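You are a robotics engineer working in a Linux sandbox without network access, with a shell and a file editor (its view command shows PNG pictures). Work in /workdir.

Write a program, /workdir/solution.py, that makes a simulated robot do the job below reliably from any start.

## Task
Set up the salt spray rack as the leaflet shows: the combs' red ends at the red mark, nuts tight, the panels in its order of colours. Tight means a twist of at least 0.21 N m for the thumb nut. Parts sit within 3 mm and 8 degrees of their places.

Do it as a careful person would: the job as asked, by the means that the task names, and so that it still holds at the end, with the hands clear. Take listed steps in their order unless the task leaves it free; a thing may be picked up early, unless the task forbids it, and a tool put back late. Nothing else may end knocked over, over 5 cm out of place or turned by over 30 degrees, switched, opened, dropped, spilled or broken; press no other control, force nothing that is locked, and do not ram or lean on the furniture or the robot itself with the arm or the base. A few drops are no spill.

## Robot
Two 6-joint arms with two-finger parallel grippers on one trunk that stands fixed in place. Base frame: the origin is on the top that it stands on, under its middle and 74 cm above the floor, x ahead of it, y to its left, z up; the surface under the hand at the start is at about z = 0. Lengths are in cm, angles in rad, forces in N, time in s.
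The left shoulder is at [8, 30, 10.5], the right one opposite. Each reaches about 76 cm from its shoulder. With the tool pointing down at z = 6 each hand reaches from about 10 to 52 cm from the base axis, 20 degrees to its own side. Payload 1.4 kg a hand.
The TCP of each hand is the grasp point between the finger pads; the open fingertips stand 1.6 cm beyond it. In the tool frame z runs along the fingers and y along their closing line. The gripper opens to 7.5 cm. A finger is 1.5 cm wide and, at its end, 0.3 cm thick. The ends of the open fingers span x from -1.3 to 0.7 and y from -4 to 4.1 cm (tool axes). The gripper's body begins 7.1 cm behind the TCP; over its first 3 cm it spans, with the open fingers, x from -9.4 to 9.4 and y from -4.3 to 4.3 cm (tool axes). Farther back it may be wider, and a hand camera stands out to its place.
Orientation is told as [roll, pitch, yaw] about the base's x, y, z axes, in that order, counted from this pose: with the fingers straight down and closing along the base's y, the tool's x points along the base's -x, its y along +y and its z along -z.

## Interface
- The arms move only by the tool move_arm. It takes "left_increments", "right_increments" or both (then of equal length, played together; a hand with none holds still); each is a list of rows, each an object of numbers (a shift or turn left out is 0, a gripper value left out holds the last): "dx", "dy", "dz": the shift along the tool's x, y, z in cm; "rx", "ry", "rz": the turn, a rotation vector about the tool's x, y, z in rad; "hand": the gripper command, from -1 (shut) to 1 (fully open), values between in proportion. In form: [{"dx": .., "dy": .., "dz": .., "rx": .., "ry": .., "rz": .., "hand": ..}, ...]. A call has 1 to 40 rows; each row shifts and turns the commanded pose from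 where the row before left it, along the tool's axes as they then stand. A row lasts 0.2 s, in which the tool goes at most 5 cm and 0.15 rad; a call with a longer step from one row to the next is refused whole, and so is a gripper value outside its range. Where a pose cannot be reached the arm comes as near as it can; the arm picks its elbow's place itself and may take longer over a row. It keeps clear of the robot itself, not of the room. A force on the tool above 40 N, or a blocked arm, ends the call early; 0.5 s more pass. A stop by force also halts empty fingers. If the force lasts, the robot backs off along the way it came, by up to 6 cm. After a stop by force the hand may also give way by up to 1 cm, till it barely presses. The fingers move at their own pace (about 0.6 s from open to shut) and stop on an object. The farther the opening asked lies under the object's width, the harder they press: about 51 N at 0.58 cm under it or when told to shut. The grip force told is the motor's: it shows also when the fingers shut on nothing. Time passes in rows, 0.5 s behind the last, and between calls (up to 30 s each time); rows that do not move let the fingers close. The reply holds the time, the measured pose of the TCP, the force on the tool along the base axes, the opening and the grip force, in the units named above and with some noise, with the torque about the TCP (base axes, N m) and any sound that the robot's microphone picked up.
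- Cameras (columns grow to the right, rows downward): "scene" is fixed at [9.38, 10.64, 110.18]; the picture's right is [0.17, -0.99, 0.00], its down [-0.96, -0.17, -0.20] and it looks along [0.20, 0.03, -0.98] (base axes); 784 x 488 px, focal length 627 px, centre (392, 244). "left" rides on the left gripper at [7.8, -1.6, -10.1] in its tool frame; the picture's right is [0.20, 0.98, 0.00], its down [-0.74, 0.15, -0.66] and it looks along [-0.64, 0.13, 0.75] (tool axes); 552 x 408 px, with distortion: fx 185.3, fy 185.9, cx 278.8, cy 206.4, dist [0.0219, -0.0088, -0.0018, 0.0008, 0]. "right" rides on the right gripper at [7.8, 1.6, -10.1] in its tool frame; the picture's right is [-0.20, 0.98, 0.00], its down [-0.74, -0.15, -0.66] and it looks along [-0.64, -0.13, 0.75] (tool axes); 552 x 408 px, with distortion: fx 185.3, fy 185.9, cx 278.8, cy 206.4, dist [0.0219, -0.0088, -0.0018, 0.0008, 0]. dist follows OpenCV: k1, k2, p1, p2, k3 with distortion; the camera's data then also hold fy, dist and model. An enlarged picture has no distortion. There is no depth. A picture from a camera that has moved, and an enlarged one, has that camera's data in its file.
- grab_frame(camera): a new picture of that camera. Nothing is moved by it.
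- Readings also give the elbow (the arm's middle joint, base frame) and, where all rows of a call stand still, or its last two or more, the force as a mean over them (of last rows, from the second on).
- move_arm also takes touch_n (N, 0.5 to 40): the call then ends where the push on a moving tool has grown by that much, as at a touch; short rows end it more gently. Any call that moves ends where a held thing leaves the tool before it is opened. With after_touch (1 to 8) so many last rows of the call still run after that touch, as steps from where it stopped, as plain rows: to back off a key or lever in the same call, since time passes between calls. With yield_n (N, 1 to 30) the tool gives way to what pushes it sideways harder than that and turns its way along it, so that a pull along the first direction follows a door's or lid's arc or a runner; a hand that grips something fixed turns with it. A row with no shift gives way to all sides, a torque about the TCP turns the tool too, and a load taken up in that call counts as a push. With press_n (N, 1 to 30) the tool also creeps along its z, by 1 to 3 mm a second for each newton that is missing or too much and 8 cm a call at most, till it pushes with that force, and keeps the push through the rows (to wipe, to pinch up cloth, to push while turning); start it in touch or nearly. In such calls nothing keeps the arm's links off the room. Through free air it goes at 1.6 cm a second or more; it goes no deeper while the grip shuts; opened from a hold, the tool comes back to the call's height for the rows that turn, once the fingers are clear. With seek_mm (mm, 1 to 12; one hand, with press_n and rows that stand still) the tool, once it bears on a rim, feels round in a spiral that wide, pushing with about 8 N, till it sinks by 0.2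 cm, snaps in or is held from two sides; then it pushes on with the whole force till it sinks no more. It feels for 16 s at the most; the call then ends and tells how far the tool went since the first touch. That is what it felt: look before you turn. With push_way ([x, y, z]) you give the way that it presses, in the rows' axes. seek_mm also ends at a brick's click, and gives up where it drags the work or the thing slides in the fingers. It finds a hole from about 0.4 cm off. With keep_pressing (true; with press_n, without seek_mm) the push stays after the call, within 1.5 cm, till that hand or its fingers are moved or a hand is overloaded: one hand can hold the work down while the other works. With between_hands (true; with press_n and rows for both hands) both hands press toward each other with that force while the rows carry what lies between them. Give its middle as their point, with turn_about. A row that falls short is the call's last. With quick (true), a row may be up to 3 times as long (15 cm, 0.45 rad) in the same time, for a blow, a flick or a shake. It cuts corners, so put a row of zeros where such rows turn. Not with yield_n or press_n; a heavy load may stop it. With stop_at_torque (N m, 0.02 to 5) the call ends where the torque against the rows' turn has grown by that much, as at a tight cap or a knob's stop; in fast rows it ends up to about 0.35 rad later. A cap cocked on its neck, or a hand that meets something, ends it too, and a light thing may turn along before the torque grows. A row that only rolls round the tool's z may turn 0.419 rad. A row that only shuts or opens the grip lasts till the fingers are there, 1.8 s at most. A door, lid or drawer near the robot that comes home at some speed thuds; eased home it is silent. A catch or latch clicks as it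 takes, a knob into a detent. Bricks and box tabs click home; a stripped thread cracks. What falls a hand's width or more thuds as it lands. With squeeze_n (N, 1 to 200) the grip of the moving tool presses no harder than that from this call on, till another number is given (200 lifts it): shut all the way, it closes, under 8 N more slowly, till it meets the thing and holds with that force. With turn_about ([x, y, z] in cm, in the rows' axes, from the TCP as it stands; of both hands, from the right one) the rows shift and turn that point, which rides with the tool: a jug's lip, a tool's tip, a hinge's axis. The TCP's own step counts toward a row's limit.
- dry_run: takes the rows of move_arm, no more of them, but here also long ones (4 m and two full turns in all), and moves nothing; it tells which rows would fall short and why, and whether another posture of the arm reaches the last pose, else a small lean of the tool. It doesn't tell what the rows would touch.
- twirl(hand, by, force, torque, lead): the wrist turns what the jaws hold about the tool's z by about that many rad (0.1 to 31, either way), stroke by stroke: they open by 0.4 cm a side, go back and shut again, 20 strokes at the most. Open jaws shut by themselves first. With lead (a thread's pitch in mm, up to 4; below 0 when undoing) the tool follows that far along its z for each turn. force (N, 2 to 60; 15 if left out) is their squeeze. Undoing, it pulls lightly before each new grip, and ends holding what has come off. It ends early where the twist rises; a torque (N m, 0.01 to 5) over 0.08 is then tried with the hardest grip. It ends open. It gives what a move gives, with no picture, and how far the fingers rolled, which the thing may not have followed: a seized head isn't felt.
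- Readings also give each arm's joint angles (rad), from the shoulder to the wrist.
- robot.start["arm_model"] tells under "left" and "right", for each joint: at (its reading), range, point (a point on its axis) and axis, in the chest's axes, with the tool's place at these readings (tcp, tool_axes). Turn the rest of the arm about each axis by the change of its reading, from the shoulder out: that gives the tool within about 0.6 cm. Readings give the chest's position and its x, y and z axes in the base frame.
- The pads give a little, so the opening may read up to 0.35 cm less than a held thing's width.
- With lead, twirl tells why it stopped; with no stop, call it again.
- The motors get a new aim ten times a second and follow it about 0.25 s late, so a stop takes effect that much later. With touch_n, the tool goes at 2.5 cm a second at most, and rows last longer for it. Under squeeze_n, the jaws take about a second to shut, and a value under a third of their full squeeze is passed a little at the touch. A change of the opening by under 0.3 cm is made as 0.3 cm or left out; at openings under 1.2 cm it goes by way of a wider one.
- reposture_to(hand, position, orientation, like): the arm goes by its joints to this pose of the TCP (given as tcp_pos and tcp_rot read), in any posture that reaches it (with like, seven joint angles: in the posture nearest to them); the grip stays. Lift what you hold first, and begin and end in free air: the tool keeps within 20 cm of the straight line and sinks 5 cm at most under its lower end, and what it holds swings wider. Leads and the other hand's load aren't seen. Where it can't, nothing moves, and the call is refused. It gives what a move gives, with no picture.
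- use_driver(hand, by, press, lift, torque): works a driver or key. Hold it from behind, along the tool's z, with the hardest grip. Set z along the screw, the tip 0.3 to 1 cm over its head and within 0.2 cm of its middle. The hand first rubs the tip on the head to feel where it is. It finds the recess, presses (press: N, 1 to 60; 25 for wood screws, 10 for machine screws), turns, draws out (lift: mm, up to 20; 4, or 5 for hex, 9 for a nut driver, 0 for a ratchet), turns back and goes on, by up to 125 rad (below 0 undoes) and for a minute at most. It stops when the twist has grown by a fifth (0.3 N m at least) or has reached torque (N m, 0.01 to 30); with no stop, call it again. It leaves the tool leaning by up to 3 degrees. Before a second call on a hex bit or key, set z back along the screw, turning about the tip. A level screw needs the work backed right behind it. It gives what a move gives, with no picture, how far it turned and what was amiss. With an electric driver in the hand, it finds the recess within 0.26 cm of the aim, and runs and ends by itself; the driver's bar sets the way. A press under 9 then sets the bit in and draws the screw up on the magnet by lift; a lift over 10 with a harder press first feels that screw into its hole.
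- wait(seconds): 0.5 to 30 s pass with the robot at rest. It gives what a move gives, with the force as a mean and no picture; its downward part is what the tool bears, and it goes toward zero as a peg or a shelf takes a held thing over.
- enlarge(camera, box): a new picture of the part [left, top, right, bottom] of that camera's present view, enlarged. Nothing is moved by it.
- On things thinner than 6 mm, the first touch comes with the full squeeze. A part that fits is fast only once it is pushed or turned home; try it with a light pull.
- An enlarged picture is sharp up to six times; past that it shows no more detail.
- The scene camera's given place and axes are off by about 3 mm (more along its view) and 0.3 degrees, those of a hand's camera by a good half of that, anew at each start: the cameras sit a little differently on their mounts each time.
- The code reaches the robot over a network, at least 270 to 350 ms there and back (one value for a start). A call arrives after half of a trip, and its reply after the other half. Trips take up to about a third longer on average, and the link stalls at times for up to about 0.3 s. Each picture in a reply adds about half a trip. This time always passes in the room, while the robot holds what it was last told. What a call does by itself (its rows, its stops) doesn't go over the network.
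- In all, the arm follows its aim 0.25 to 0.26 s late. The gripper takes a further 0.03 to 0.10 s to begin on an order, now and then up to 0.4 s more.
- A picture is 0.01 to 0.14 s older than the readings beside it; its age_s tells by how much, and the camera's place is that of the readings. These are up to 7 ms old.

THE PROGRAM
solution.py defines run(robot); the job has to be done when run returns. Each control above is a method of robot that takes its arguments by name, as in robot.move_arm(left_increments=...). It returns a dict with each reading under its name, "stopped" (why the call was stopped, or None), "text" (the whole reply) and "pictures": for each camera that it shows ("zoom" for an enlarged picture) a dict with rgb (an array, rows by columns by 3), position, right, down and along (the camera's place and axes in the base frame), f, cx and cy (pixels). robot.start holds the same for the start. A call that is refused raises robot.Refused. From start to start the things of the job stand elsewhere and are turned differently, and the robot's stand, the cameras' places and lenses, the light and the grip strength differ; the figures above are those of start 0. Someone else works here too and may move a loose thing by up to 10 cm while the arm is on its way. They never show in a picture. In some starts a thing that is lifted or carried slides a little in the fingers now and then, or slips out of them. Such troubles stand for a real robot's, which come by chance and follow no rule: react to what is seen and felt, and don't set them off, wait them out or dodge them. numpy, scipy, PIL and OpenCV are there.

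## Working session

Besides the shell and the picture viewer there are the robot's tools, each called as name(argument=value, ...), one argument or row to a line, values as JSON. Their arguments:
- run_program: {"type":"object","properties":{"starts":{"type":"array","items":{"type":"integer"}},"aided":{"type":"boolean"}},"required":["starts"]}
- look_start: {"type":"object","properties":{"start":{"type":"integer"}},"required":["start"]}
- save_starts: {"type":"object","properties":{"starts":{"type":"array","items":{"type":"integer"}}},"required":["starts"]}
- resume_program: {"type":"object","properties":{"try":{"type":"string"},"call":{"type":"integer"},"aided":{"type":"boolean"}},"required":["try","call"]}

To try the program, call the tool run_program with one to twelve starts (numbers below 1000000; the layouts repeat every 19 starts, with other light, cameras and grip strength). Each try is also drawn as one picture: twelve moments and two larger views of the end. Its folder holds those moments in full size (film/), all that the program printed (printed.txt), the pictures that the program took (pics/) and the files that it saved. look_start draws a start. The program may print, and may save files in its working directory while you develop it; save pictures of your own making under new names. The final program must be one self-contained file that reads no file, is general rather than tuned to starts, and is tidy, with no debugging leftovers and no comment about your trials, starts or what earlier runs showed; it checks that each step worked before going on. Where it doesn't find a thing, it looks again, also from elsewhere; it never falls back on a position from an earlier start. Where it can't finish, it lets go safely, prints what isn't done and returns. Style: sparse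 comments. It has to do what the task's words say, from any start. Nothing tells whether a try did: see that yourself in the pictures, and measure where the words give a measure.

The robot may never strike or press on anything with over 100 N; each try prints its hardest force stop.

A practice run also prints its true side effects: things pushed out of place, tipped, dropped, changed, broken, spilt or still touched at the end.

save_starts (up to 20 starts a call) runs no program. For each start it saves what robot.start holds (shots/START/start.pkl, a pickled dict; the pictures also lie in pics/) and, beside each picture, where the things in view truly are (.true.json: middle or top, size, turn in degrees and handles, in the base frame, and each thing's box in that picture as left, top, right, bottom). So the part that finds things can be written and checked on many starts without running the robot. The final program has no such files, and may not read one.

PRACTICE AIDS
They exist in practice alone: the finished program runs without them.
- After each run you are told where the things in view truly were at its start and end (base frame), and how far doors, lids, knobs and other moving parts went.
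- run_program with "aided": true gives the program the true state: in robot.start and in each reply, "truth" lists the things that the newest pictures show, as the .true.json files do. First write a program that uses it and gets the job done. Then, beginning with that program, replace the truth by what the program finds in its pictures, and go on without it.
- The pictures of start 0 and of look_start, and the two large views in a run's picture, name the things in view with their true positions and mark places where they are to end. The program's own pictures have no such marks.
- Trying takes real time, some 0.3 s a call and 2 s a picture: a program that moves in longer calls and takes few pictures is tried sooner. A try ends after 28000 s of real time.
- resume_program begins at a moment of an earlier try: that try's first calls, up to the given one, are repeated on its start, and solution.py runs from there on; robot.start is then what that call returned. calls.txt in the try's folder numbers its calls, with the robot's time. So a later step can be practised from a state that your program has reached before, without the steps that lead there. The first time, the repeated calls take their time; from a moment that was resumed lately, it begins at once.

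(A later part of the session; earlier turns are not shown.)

View /workdir/view/sheet0.png

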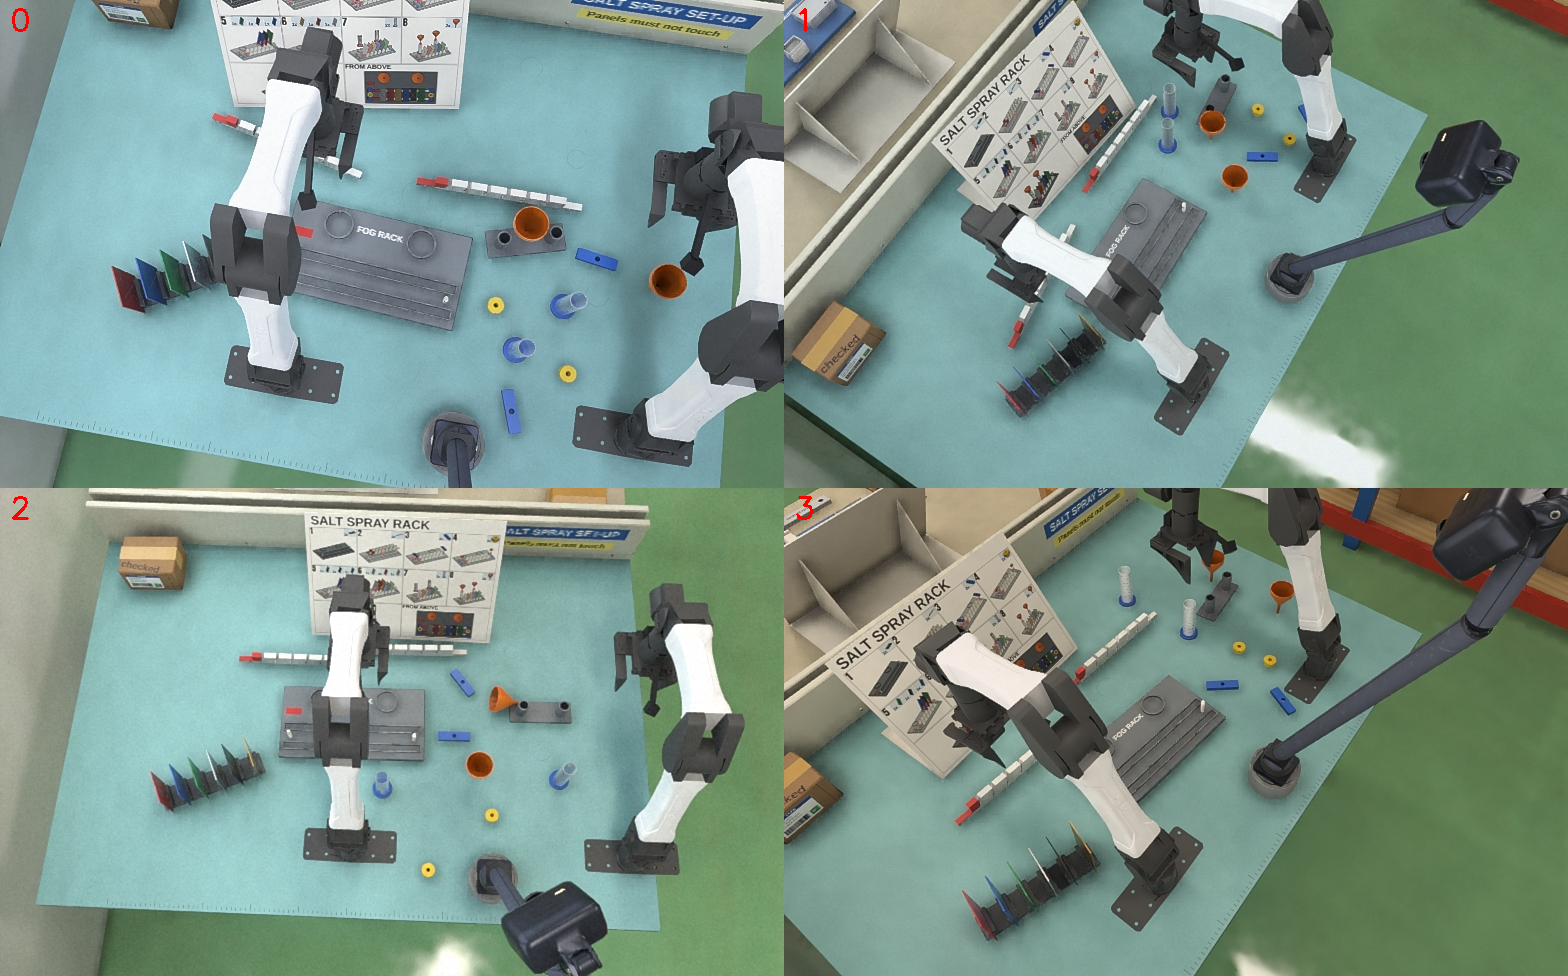

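View /workdir/view/sheet1.png

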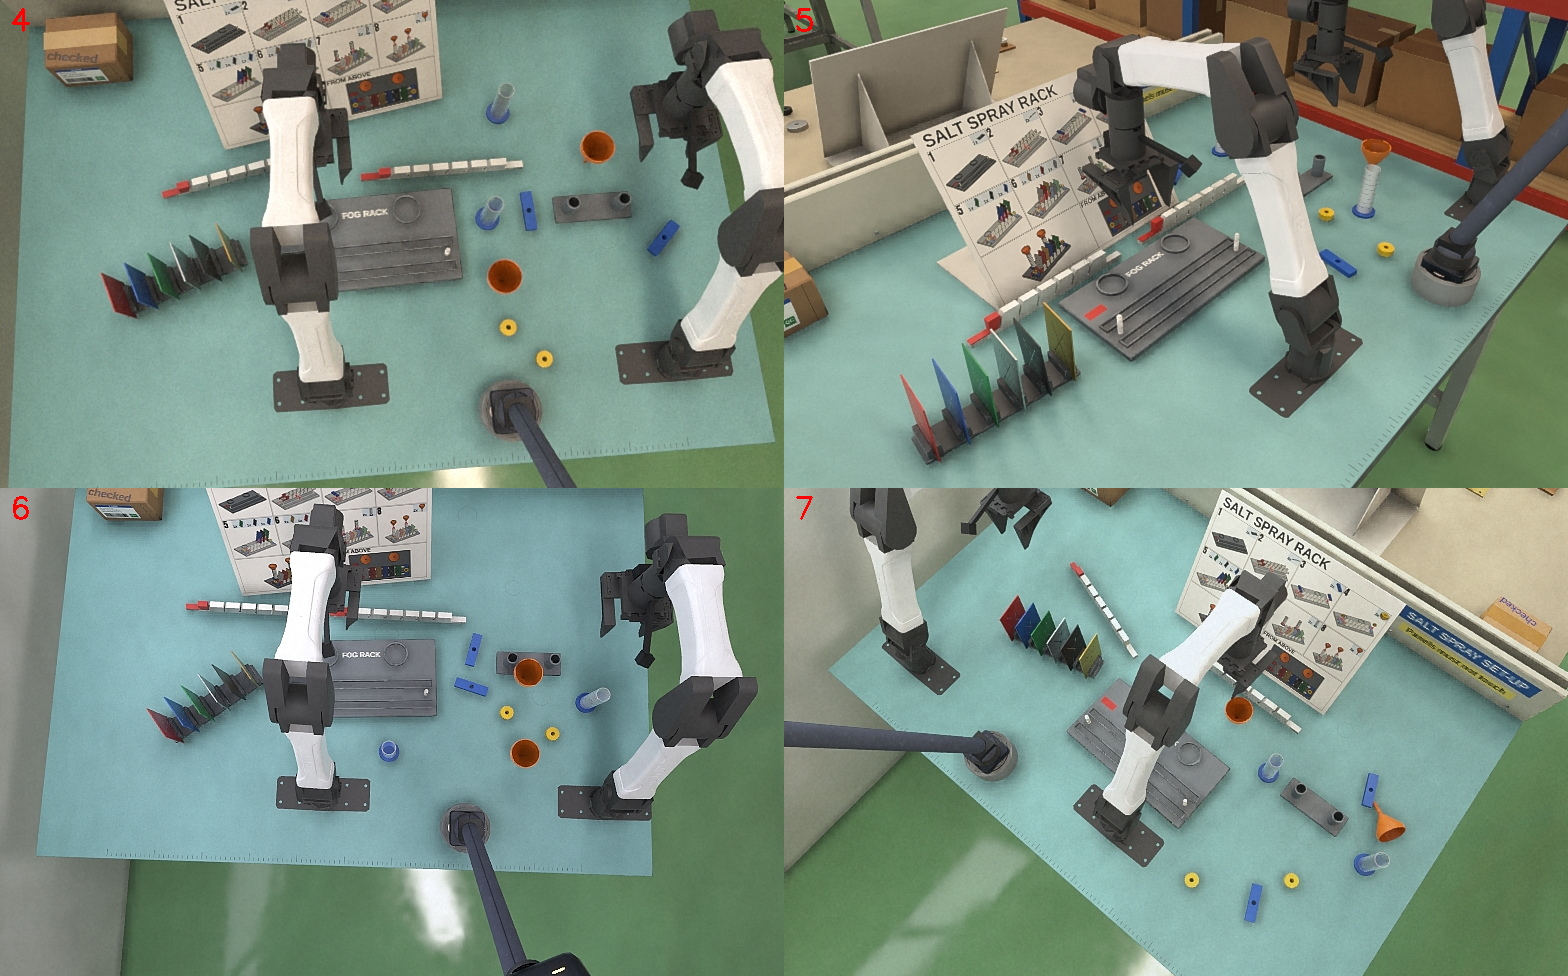

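View /workdir/view/sheet2.png

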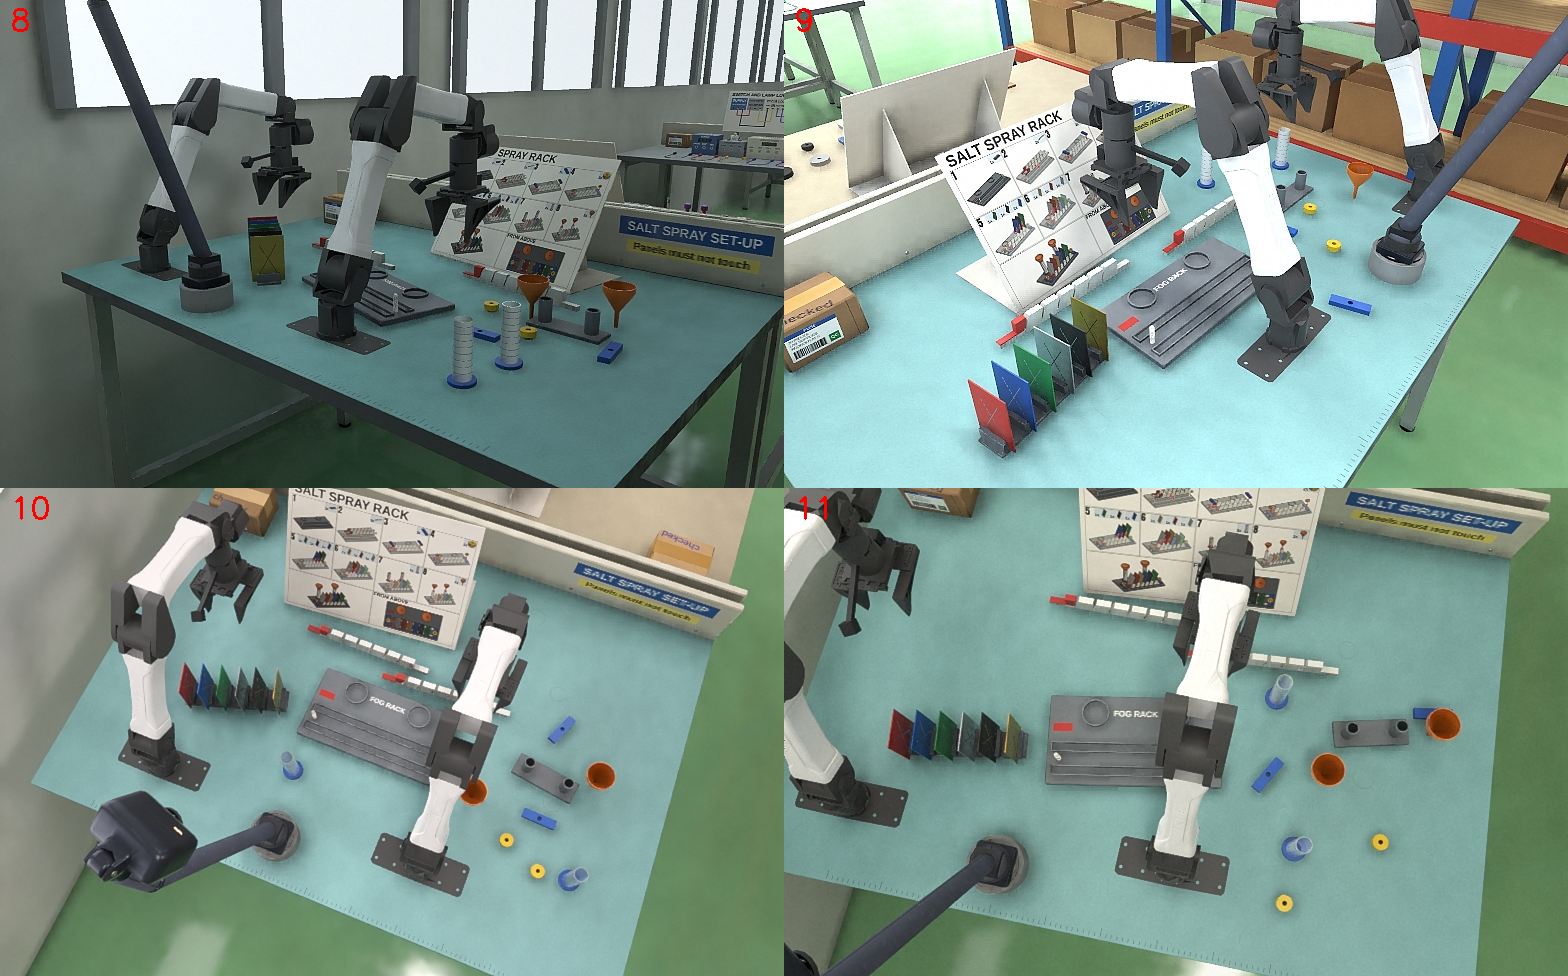

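View /workdir/view/sheet3.png

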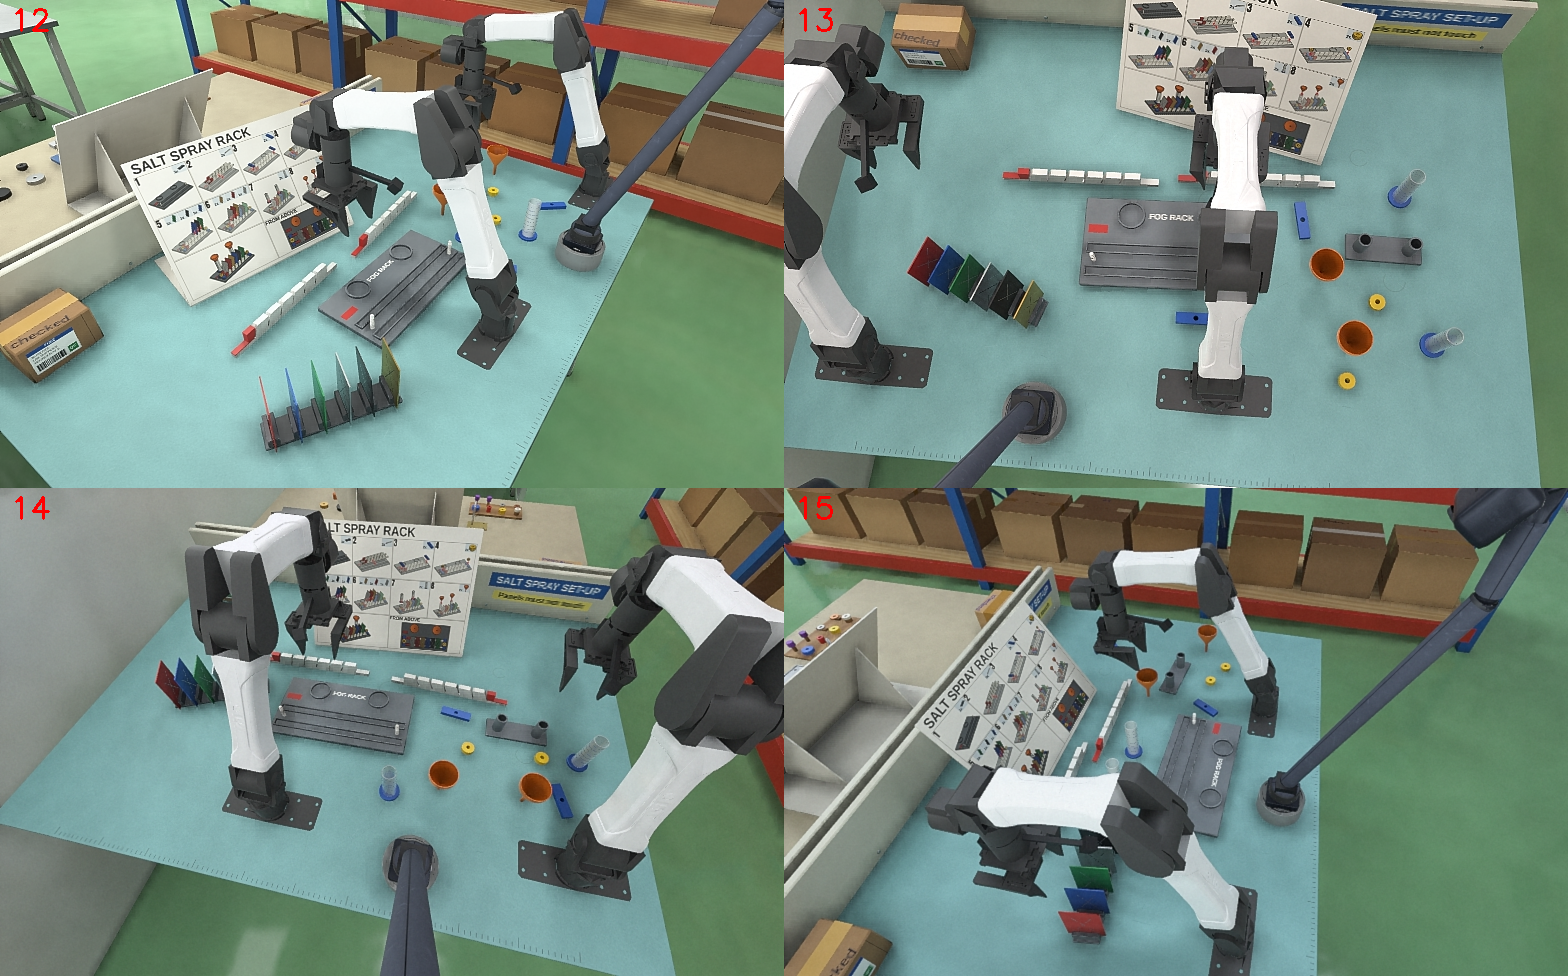

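View /workdir/view/sheet4.png

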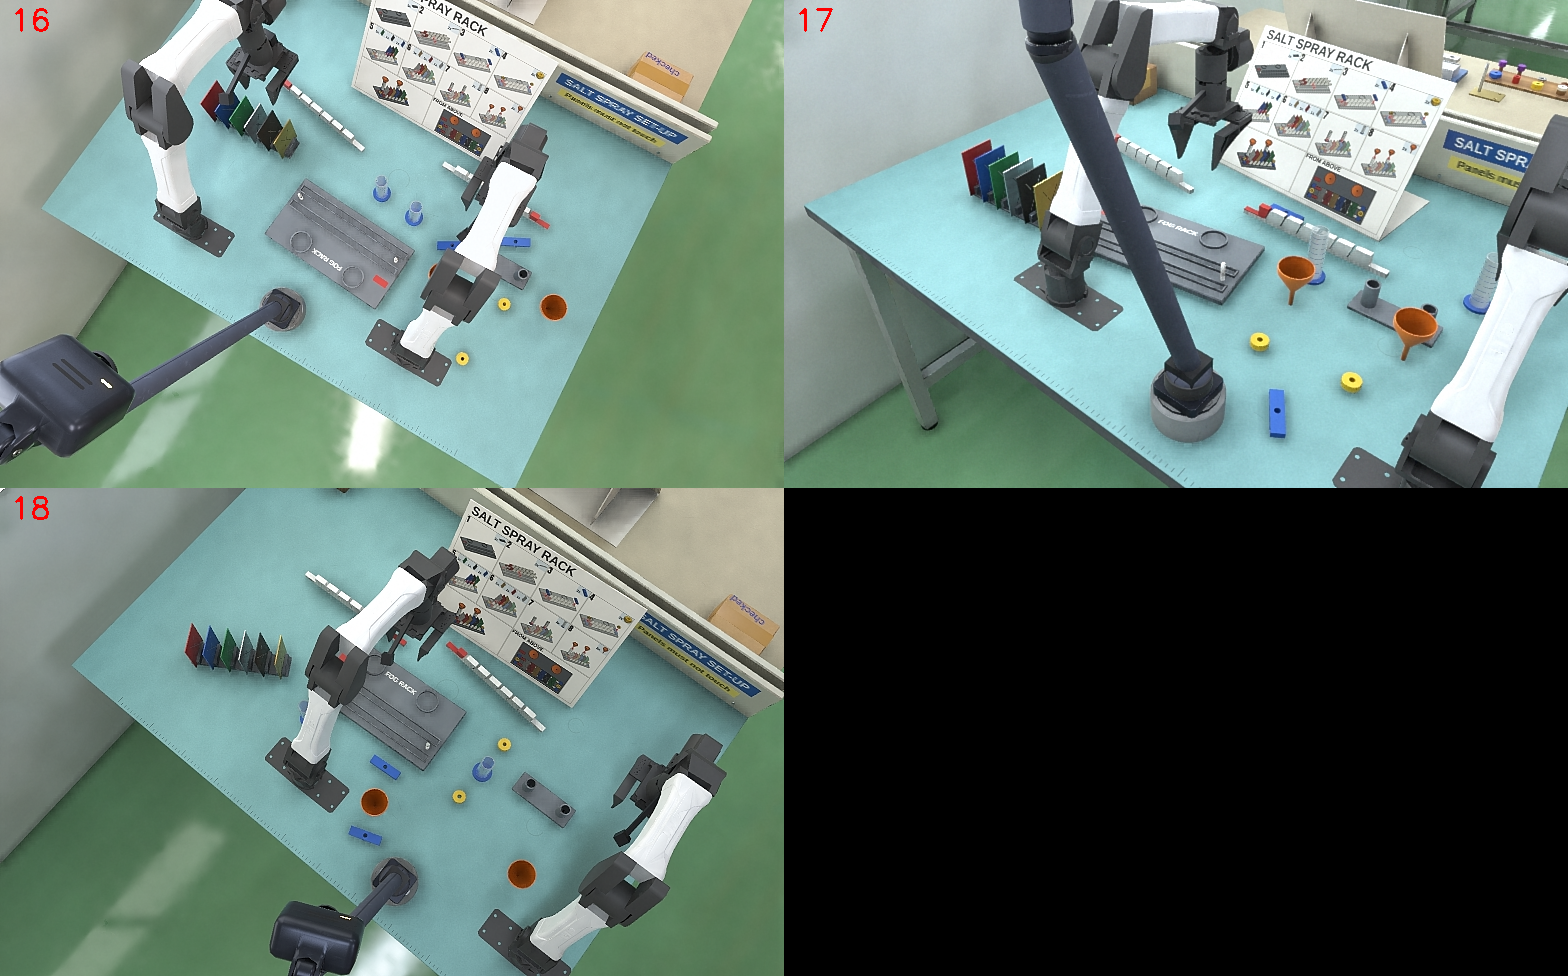

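```bash
cd /workdir; python3 -c "
import json
for i in range(19):
    seen={}
    for c in ['scene','left','right']:
        for t in json.load(open(f'shots/{i}/pics/000_{c}.true.json'))['things']:
            seen[(t['name'],tuple(t['centre']))]=t
    out=[]
    for (n,c),t in sorted(seen.items()):
        if 'panel' in n and not (n.startswith('red') or n.startswith('gold')): continue
        ab={'rack base':'BASE','slotted comb':'comb','clamp bar':'bar','fog cylinder':'cyl','fog funnel':'fun','thumb nut':'nut','red test panel':'Pr','gold test panel':'Pg'}.get(n,n)
        s=f'{ab}({c[0]:.0f},{c[1]:.0f}'
        if ab in('BASE','comb','Pr'): s+=f',{t[\"yaw\"]:.0f}'
        if ab=='fun': s+=f',z{t[\"foot_top_z\"][0]},t{t[\"tilt\"]}'
        out.append(s+')')
    print(i,' '.join(out))
"
cat > solution.py <<'EOF'
import numpy as np, cv2
def run(robot):
    robot.move_arm(left_increments=[{"dz":-3,"dy":3}]*8+[{"dy":4}]*2, right_increments=[{"dz":-1}]*10)
    r=robot.grab_frame(camera="scene")
    print(r["text"])
    for i,b in enumerate([[295,10,515,160],[300,20,410,90],[400,20,510,90],[300,60,410,130],[400,60,510,130],[300,100,410,160],[400,100,510,160],[270,190,430,280],[140,250,280,330],[470,190,600,290]]):
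        r=robot.enlarge(camera="scene",box=b)
        p=r["pictures"]["zoom"]
        print(b,{k:(v if k!='rgb' else v.shape) for k,v in p.items()})
    print(r["text"])
EOF
```

```text
0 bar(6,-9) bar(35,-21) cyl(17,-9) cyl(26,-16) fun(32,-31,z0.0,t0) fun(37,-7,z0.8,t0) Pg(25,40) BASE(28,18,-94) Pr(15,58,-61) comb(44,-2,-90) comb(47,38,-103) nut(24,-4)
1 bar(15,-39) bar(19,-24) cyl(40,-15) cyl(44,-23) fun(21,-12,z0.0,t0) fun(32,-22,z0.0,t0) Pg(29,32) BASE(31,12,-89) Pr(34,52,-106) comb(44,29,-81) comb(49,-9,-90) nut(26,-34)
2 bar(31,8) bar(44,6) cyl(19,24) cyl(22,-15) fun(23,3,z0.0,t0) fun(40,-4,z-2.3,t76) Pg(23,52) BASE(34,31,-89) Pr(15,70,-65) comb(48,44,-90) comb(52,20,-89) nut(1,13)
3 bar(8,-17) bar(21,-13) cyl(36,-21) cyl(55,-21) fun(23,-40,z0.0,t0) fun(42,-39,z0.0,t0) Pg(19,35) BASE(25,9,-96) Pr(25,54,-107) comb(42,30,-95) comb(47,-6,-93) nut(16,-25)
4 bar(28,-32) bar(35,-8) cyl(34,-0) cyl(54,-4) fun(22,-1,z0.0,t0) fun(44,-20,z0.0,t0) Pg(31,46) BASE(31,22,-89) Pr(24,64,-70) comb(44,7,-89) comb(46,44,-79) nut(14,-2)
5 bar(16,8) bar(56,6) cyl(21,-10) cyl(56,-8) fun(26,-21,z0.0,t0) Pg(31,55) BASE(33,32,-89) Pr(33,75,-96) comb(44,12,-90) comb(44,48,-90) nut(11,-1) nut(25,-3)
6 bar(30,-1) bar(38,-2) cyl(15,16) cyl(28,-26) fun(15,-11,z0.0,t0) fun(32,-12,z0.0,t0) Pg(31,46) BASE(31,23,-87) Pr(19,62,-53) comb(45,15,-91) comb(46,47,-91) nut(25,-9)
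7 bar(11,-61) bar(45,-67) cyl(31,-74) cyl(34,-48) fun(39,-35,z0.0,t0) fun(41,-72,z-3.5,t70) Pg(30,-2) BASE(22,-25,-92) Pr(26,17,-79) comb(42,6,-109) comb(46,-33,-91) nut(7,-49)
8 bar(22,-49) bar(29,-70) cyl(5,-57) cyl(15,-59) fun(35,-52,z0.0,t0) fun(41,-65,z0.0,t0) Pg(17,2) BASE(26,-21,-106) Pr(28,18,-125) comb(43,3,-95) comb(47,-42,-99) nut(34,-44)
9 bar(2,16) bar(24,3) cyl(40,-22) cyl(48,-2) fun(18,-20,z0.0,t0) Pg(28,54) BASE(25,32,-92) Pr(26,74,-83) comb(37,11,-91) comb(41,48,-91) nut(12,2) nut(23,-7)
10 bar(24,-50) bar(45,-49) cyl(14,-60) cyl(15,3) fun(23,-35,z0.0,t0) fun(36,-58,z0.0,t0) Pg(28,12) BASE(31,-11,-91) Pr(22,31,-73) comb(43,-22,-87) comb(47,-1,-91) nut(17,-45)
11 bar(26,-44) bar(43,-73) cyl(13,-51) cyl(41,-43) fun(27,-53,z0.0,t0) fun(39,-72,z0.0,t0) Pg(22,2) BASE(27,-19,-80) Pr(18,22,-81) comb(47,-39,-86) comb(52,-11,-89) nut(4,-50)
12 bar(12,-16) cyl(12,-1) cyl(24,8) fun(32,-23,z0.0,t0) fun(34,3,z0.0,t0) Pg(14,54) BASE(28,31,-92) Pr(25,70,-123) comb(43,49,-88) comb(43,14,-85) nut(21,-1) nut(27,-13)
13 bar(19,-26) bar(39,-44) cyl(17,-68) cyl(45,-63) fun(16,-52,z0.0,t0) fun(28,-48,z0.0,t0) Pg(18,3) BASE(32,-20,-88) Pr(24,22,-108) comb(44,-2,-88) comb(46,-36,-88) nut(10,-53)
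14 bar(19,-29) bar(37,-5) cyl(14,7) cyl(29,-33) fun(17,-3,z0.0,t0) fun(18,-21,z0.0,t0) Pg(35,45) BASE(31,22,-89) Pr(27,63,-66) comb(44,-2,86) comb(45,34,-89) nut(27,-9)
15 bar(22,-27) cyl(36,-8) cyl(37,4) fun(26,-51,z0.0,t0) fun(38,-28,z0.0,t0) Pg(35,15) BASE(20,-6,88) Pr(32,35,-81) comb(44,-18,-90) comb(48,7,-87) nut(19,-44) nut(22,-37)
16 bar(33,-27) bar(42,-40) cyl(35,-15) cyl(36,-6) fun(24,-28,z0.0,t0) fun(31,-53,z0.0,t0) Pg(35,20) BASE(20,-3,86) Pr(34,40,-89) comb(46,19,-101) comb(50,-30,87) nut(27,-44)
17 bar(7,-10) bar(48,14) cyl(35,1) cyl(46,-24) fun(27,0,z0.0,t0) fun(27,-19,z0.0,t0) Pg(18,46) BASE(26,25,-82) Pr(17,66,-88) comb(44,6,-92) comb(46,47,-100) nut(16,-1)
18 bar(4,11) bar(18,17) cyl(16,38) cyl(31,-0) fun(10,13,z0.0,t0) fun(17,-19,z0.0,t0) Pg(22,51) BASE(30,27,-87) Pr(12,68,-60) comb(44,47,91) comb(49,10,-96) nut(23,0)
```

run_program(
  starts=[2],
  aided=true,
)

```text
start 2: the program ran to its end; ended at 7 s after 12 calls; force stops 0; side effects: none; picture: runs/003_start2/film.png
truly, at the start (base frame, cm): rack base middle [33.5, 31.0, 2.5], turned -89.0 degrees; slotted comb middle [48.4, 43.5, 1.6], turned -90.0 degrees; clamp bar middle [31.3, 8.1, 0.5], turned 1.0 degrees; slotted comb middle [51.7, 20.5, 1.6], turned -89.0 degrees; clamp bar middle [44.5, 6.3, 0.5], turned -53.0 degrees; silver test panel middle [19.7, 59.1, 5.6], turned -65.0 degrees; red test panel middle [14.7, 70.0, 5.6], turned -65.0 degrees; gold test panel middle [23.1, 51.8, 5.6], turned -65.0 degrees; blue test panel middle [16.4, 66.4, 5.6], turned -65.0 degrees; black test panel middle [21.3, 55.8, 5.6], turned -65.0 degrees; green test panel middle [18.1, 62.7, 5.6], turned -65.0 degrees; fog cylinder middle [18.7, 23.7, 5.0], turned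 48.0 degrees; fog funnel middle [22.9, 3.2, 3.9], turned 136.0 degrees; fog cylinder middle [22.2, -15.2, 5.0], turned 80.0 degrees; fog funnel middle [39.6, -4.3, 2.0], turned 135.0 degrees; thumb nut middle [1.4, 13.2, 0.8], turned 77.0 degrees
truly, at the end (base frame, cm): rack base middle [33.5, 31.0, 2.5], turned -89.0 degrees; slotted comb middle [48.4, 43.5, 1.6], turned -90.0 degrees; clamp bar middle [31.3, 8.1, 0.5], turned 1.0 degrees; slotted comb middle [51.7, 20.5, 1.6], turned -89.0 degrees; clamp bar middle [44.5, 6.3, 0.5], turned -53.0 degrees; silver test panel middle [19.7, 59.1, 5.6], turned -65.0 degrees; red test panel middle [14.7, 70.0, 5.6], turned -65.0 degrees; gold test panel middle [23.1, 51.8, 5.6], turned -65.0 degrees; blue test panel middle [16.4, 66.4, 5.6], turned -65.0 degrees; black test panel middle [21.3, 55.8, 5.6], turned -65.0 degrees; green test panel middle [18.1, 62.7, 5.6], turned -65.0 degrees; fog cylinder middle [18.7, 23.7, 5.0], turned 48.0 degrees; fog funnel middle [22.9, 3.2, 3.9], turned 136.0 degrees; fog cylinder middle [22.2, -15.2, 5.0], turned 80.0 degrees; fog funnel middle [39.6, -4.3, 2.0], turned 135.0 degrees; thumb nut middle [1.4, 13.2, 0.8], turned 77.0 degrees
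19.78, 144.23]), 'right': array([ 0.0471, -0.9989,  0.    ]), 'down': array([-0.948 , -0.0447, -0.3152]), 'along': array([ 0.3148,  0.0149, -0.949 ]), 'f': 4673.5, 'cx': 649.9, 'cy': 1561.6, 'age_s': 0.074, 'rgb': (488, 784, 3)}
[400, 20, 510, 90] {'position': array([-16.24,  19.78, 144.23]), 'right': array([ 0.0471, -0.9989,  0.    ]), 'down': array([-0.948 , -0.0447, -0.3152]), 'along': array([ 0.3148,  0.0149, -0.949 ]), 'f': 4673.5, 'cx': -47.2, 'cy': 1561.6, 'age_s': 0.118, 'rgb': (488, 784, 3)}
[300, 60, 410, 130] {'position': array([-16.24,  19.78, 144.23]), 'right': array([ 0.0471, -0.9989,  0.    ]), 'down': array([-0.948 , -0.0447, -0.3152]), 'along': array([ 0.3148,  0.0149, -0.949 ]), 'f': 4673.5, 'cx': 649.9, 'cy': 1282.7, 'age_s': 0.105, 'rgb': (488, 784, 3)}
[400, 60, 510, 130] {'position': array([-16.24,  19.78, 144.23]), 'right': array([ 0.0471, -0.9989,  0.    ]), 'down': array([-0.948 , -0.0447, -0.3152]), 'along': array([ 0.3148,  0.0149, -0.949 ]), 'f': 4673.5, 'cx': -47.2, 'cy': 1282.7, 'age_s': 0.083, 'rgb': (488, 784, 3)}
[300, 100, 410, 160] {'position': array([-16.24,  19.78, 144.23]), 'right': array([ 0.0471, -0.9989,  0.    ]), 'down': array([-0.948 , -0.0447, -0.3152]), 'along': array([ 0.3148,  0.0149, -0.949 ]), 'f': 4778.0, 'cx': 655.7, 'cy': 1056.5, 'age_s': 0.07, 'rgb': (488, 784, 3)}
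[400, 100, 510, 160] {'position': array([-16.24,  19.78, 144.23]), 'right': array([ 0.0471, -0.9989,  0.    ]), 'down': array([-0.948 , -0.0447, -0.3152]), 'along': array([ 0.3148,  0.0149, -0.949 ]), 'f': 4778.0, 'cx': -57.0, 'cy': 1056.5, 'age_s': 0.114, 'rgb': (488, 784, 3)}
[270, 190, 430, 280] {'position': array([-16.24,  19.78, 144.23]), 'right': array([ 0.0471, -0.9989,  0.    ]), 'down': array([-0.948 , -0.0447, -0.3152]), 'along': array([ 0.3148,  0.0149, -0.949 ]), 'f': 3284.9, 'cx': 597.8, 'cy': 288.1, 'age_s': 0.102, 'rgb': (488, 784, 3)}
[140, 250, 280, 330] {'position': array([-16.24,  19.78, 144.23]), 'right': array([ 0.0471, -0.9989,  0.    ]), 'down': array([-0.948 , -0.0447, -0.3152]), 'along': array([ 0.3148,  0.0149, -0.949 ]), 'f': 3754.2, 'cx': 1411.2, 'cy': -13.6, 'age_s': 0.09, 'rgb': (488, 784, 3)}
[470, 190, 600, 290] {'position': array([-16.24,  19.78, 144.23]), 'right': array([ 0.0471, -0.9989,  0.    ]), 'down': array([-0.948 , -0.0447, -0.3152]), 'along': array([ 0.3148,  0.0149, -0.949 ]), 'f': 3271.5, 'cx': -305.8, 'cy': 263.5, 'age_s': 0.067, 'rgb': (488, 784, 3)}
4.88 times; it has an f, cx and cy of its own
```

```bash
cd /workdir; ls runs/003_start2 runs/003_start2/pics | head -60; cat runs/003_start2/calls.txt | head -20; cd runs/003_start2/pics; python3 -c "
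import cv2,glob,numpy as np
f=sorted(glob.glob('*zoom*.png'))
g=[cv2.imread(x) for x in f]
cv2.imwrite('/workdir/view/leaf.png',np.vstack([np.hstack(g[1:3]),np.hstack(g[3:5]),np.hstack(g[5:7])]))
cv2.imwrite('/workdir/view/parts.png',np.vstack([np.hstack([g[0],g[7]]),np.hstack(g[8:10])]))
"
```

```text
runs/003_start2:
calls.txt
film
film.png
pics
printed.txt
solution.py

runs/003_start2/pics:
000_left.json
000_left.png
000_right.json
000_right.png
000_scene.json
000_scene.png
002_scene.json
002_scene.png
003_zoom.json
003_zoom.png
004_zoom.json
004_zoom.png
005_zoom.json
005_zoom.png
006_zoom.json
006_zoom.png
007_zoom.json
007_zoom.png
008_zoom.json
008_zoom.png
009_zoom.json
009_zoom.png
010_zoom.json
010_zoom.png
011_zoom.json
011_zoom.png
012_zoom.json
012_zoom.png
1 1.1 s move_arm
2 1.4 s grab_frame
3 2.0 s enlarge
4 2.5 s enlarge
5 3.0 s enlarge
6 3.5 s enlarge
7 4.0 s enlarge
8 4.6 s enlarge
9 5.1 s enlarge
10 5.6 s enlarge
11 6.1 s enlarge
12 6.6 s enlarge
```

View /workdir/view/leaf.png

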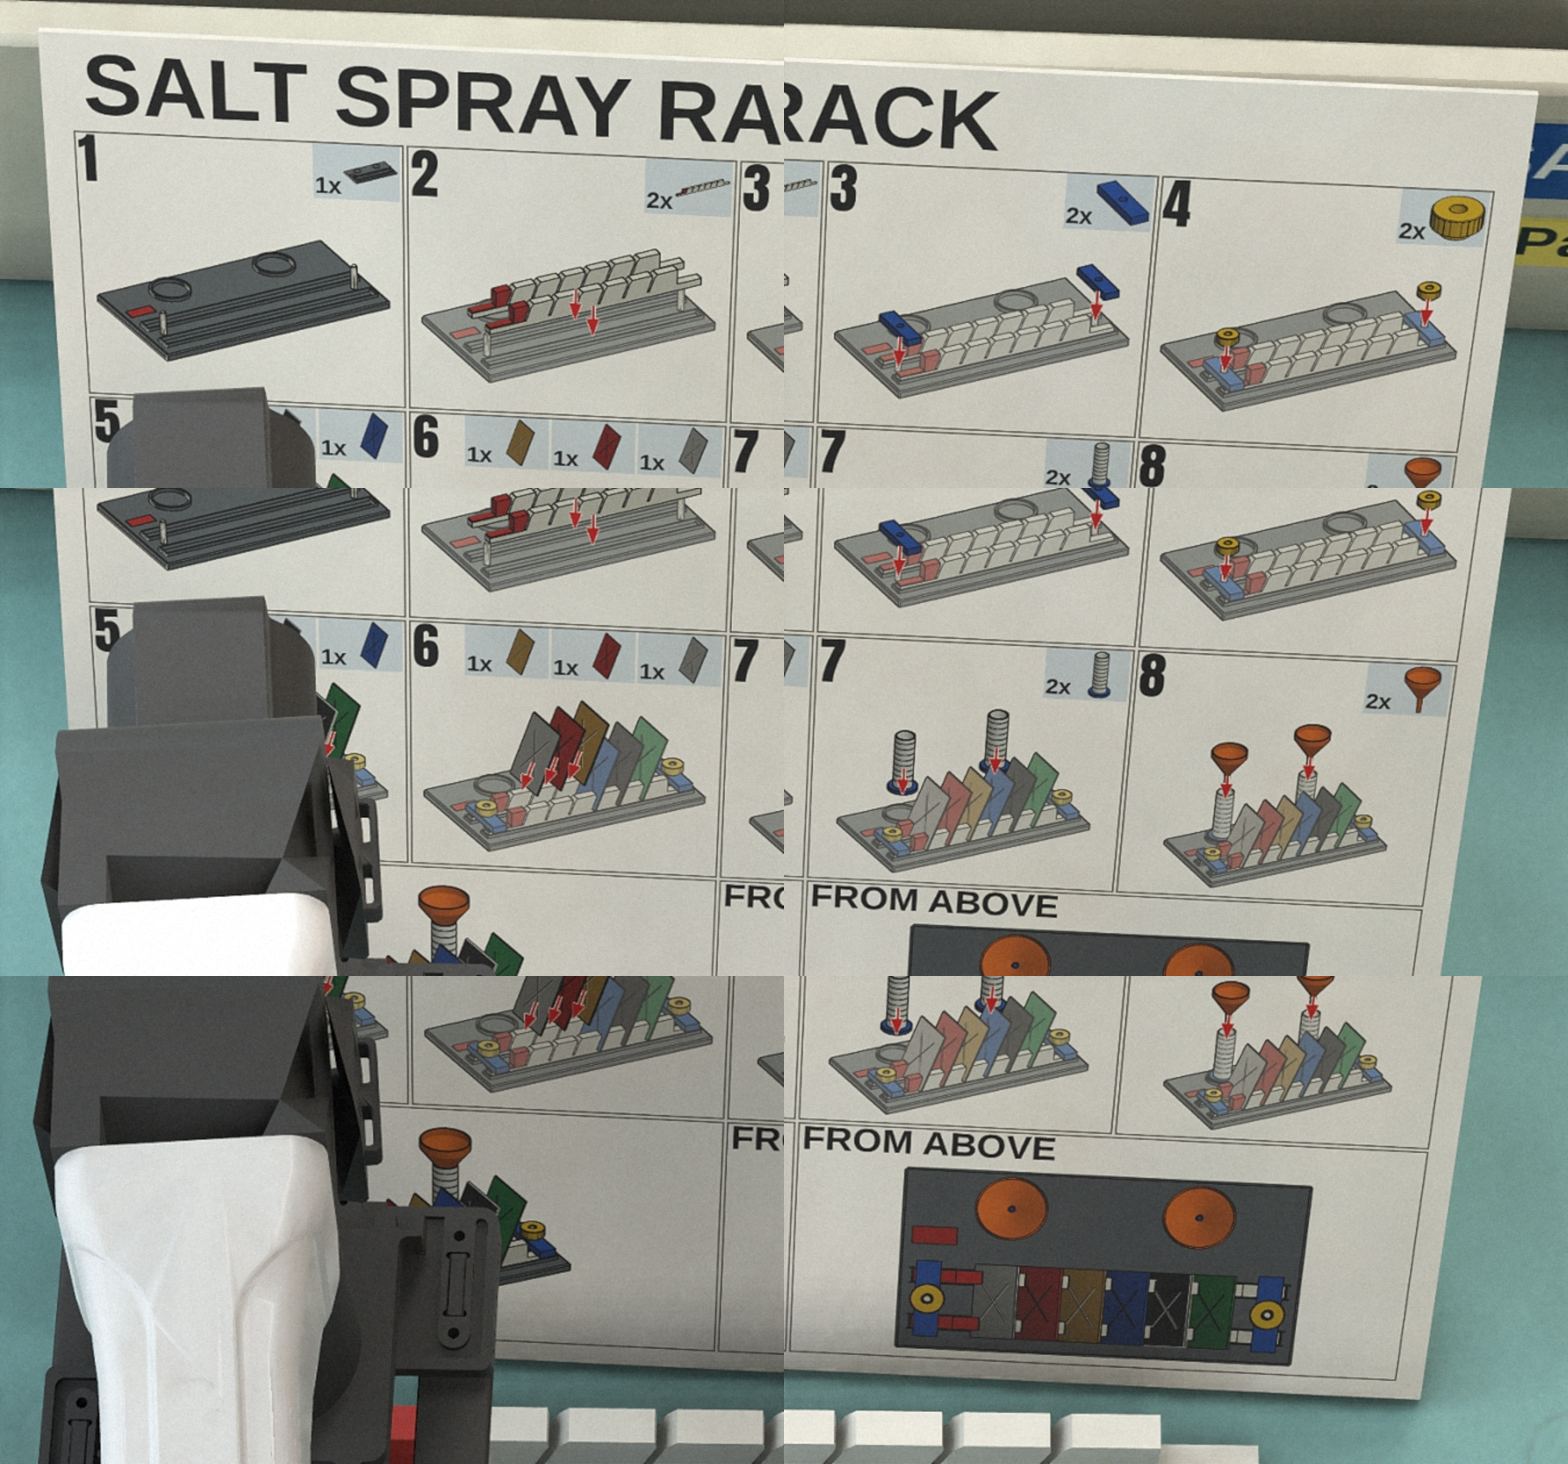

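View /workdir/view/parts.png

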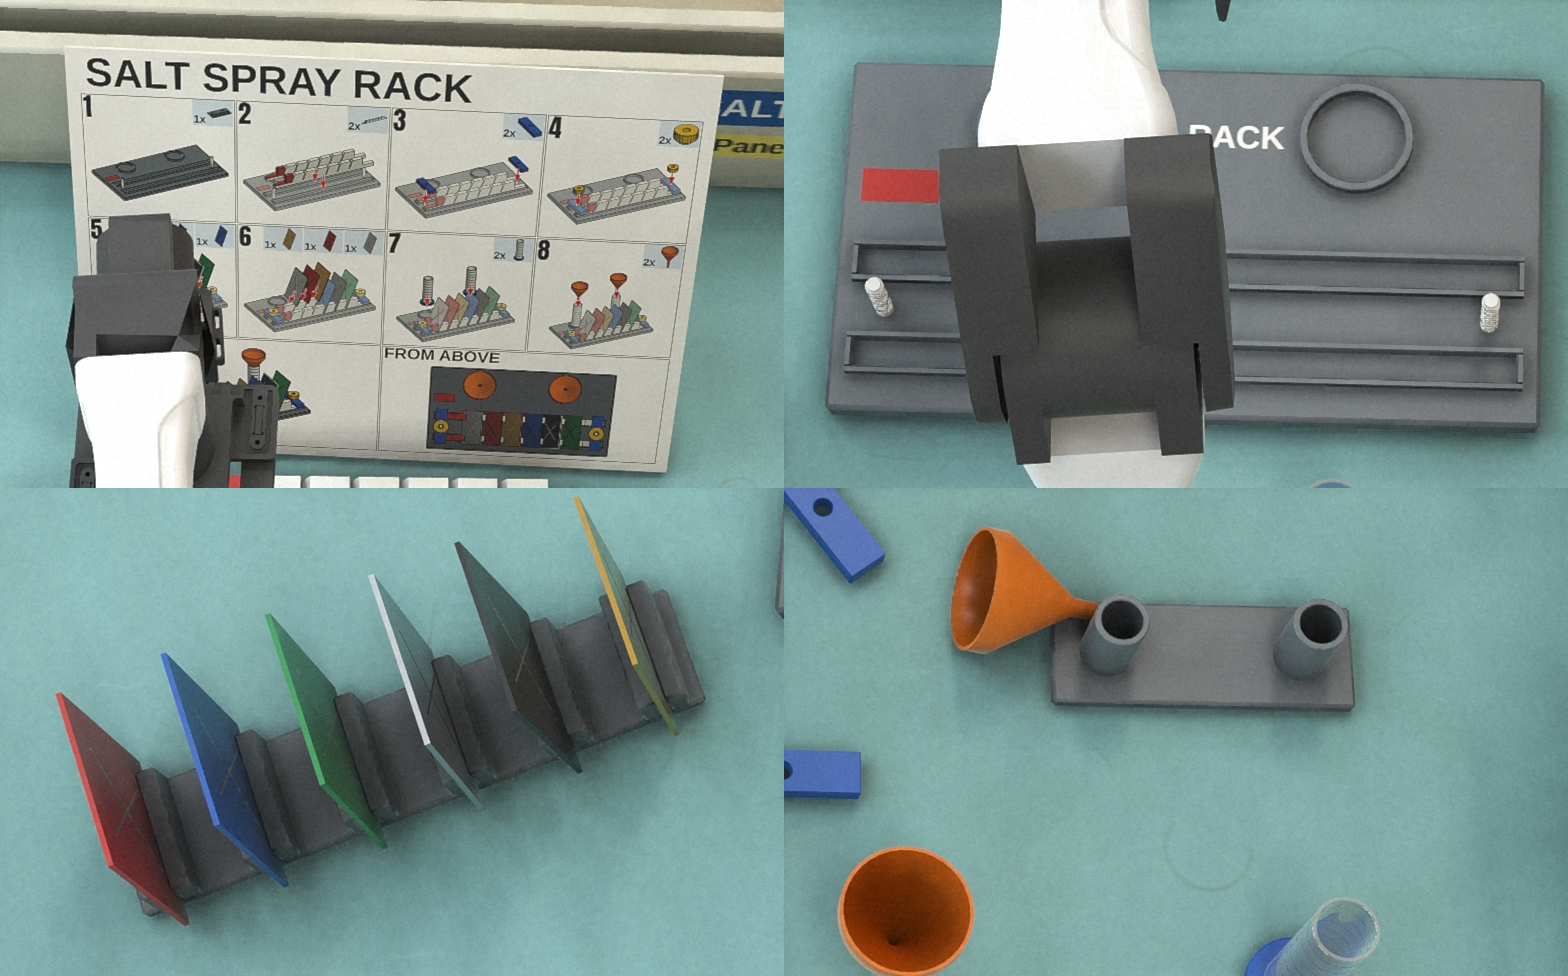

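```bash
mkdir -p /workdir/dev && cd /workdir/dev && cat > kin0.py <<'EOF'
import pickle, numpy as np
from scipy.spatial.transform import Rotation as Ro
np.set_printoptions(precision=4,suppress=True,linewidth=150)
for st in (0,5,10):
  s=pickle.load(open(f'../shots/{st}/start.pkl','rb'))
  for h in ('left','right'):
    m=s['arm_model'][h]
    idx=[0,1,3,4,5,6]
    at=np.array(m['at'])[idx]; P=np.array(m['point'])[idx]+[0,0,10.5]; A=np.array(m['axis'])[idx]
    ref=np.array([0,0,np.pi/2,np.pi/2,np.pi/2,0])
    T=np.eye(4); pts=[];ax=[]
    for i in range(6):
        pts.append(T[:3,:3]@P[i]+T[:3,3]); ax.append(T[:3,:3]@A[i])
        R=Ro.from_rotvec(A[i]/np.linalg.norm(A[i])*(ref[i]-at[i])).as_matrix()
        E=np.eye(4);E[:3,:3]=R;E[:3,3]=P[i]-R@P[i]; T=T@E
    print(st,h); 
    if st==0: print(np.hstack([pts,ax]))
    print(T[:3,:3]@(np.array(m['tcp'])+[0,0,10.5])+T[:3,3], (T[:3,:3]@np.array(m['tool_axes']).T).ravel())
EOF
python3 kin0.py
```

```text
0 left
[[ 6.     30.      6.41    0.      0.     -1.    ]
 [ 8.0001 29.9982 10.5     0.      1.      0.    ]
 [ 8.     30.0002 36.9076  0.      1.     -0.    ]
 [32.5036 29.9991 42.9046  0.      1.     -0.    ]
 [36.4433 30.0043 35.506   1.     -0.     -0.0001]
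 [32.5019 30.0013 31.9738  0.     -0.      1.    ]]
[28.0987 30.0022 18.8755] [-1.0001  0.0001 -0.      0.0001  1.      0.      0.      0.0001 -1.    ]
0 right
[[  6.     -30.       6.41     0.       0.       1.    ]
 [  8.0001 -29.9961  10.5      0.0001   1.       0.    ]
 [  7.995  -29.9968  36.9015   0.0001   1.       0.    ]
 [ 32.4983 -29.9988  42.902    0.0001   1.       0.    ]
 [ 36.4517 -29.9996  35.4965  -1.       0.0001   0.0001]
 [ 32.5001 -29.9971  31.97    -0.0001   0.      -1.    ]]
[ 28.0984 -30.0054  18.8724] [-1.      0.0002 -0.0001  0.0001  1.      0.      0.0001  0.     -1.    ]
5 left
[28.0975 29.998  18.8758] [-1.      0.     -0.0001  0.      1.     -0.      0.0001  0.     -1.    ]
5 right
[ 28.1029 -29.9997  18.8669] [-1.0001 -0.0001  0.     -0.0001  1.     -0.      0.     -0.0001 -1.    ]
10 left
[28.0938 30.0021 18.8752] [-1.      0.0002  0.      0.0001  1.     -0.     -0.     -0.0001 -1.    ]
10 right
[ 28.0947 -29.9966  18.8706] [-1.      0.0001  0.0002  0.      1.      0.0001 -0.0001  0.0001 -1.    ]
```

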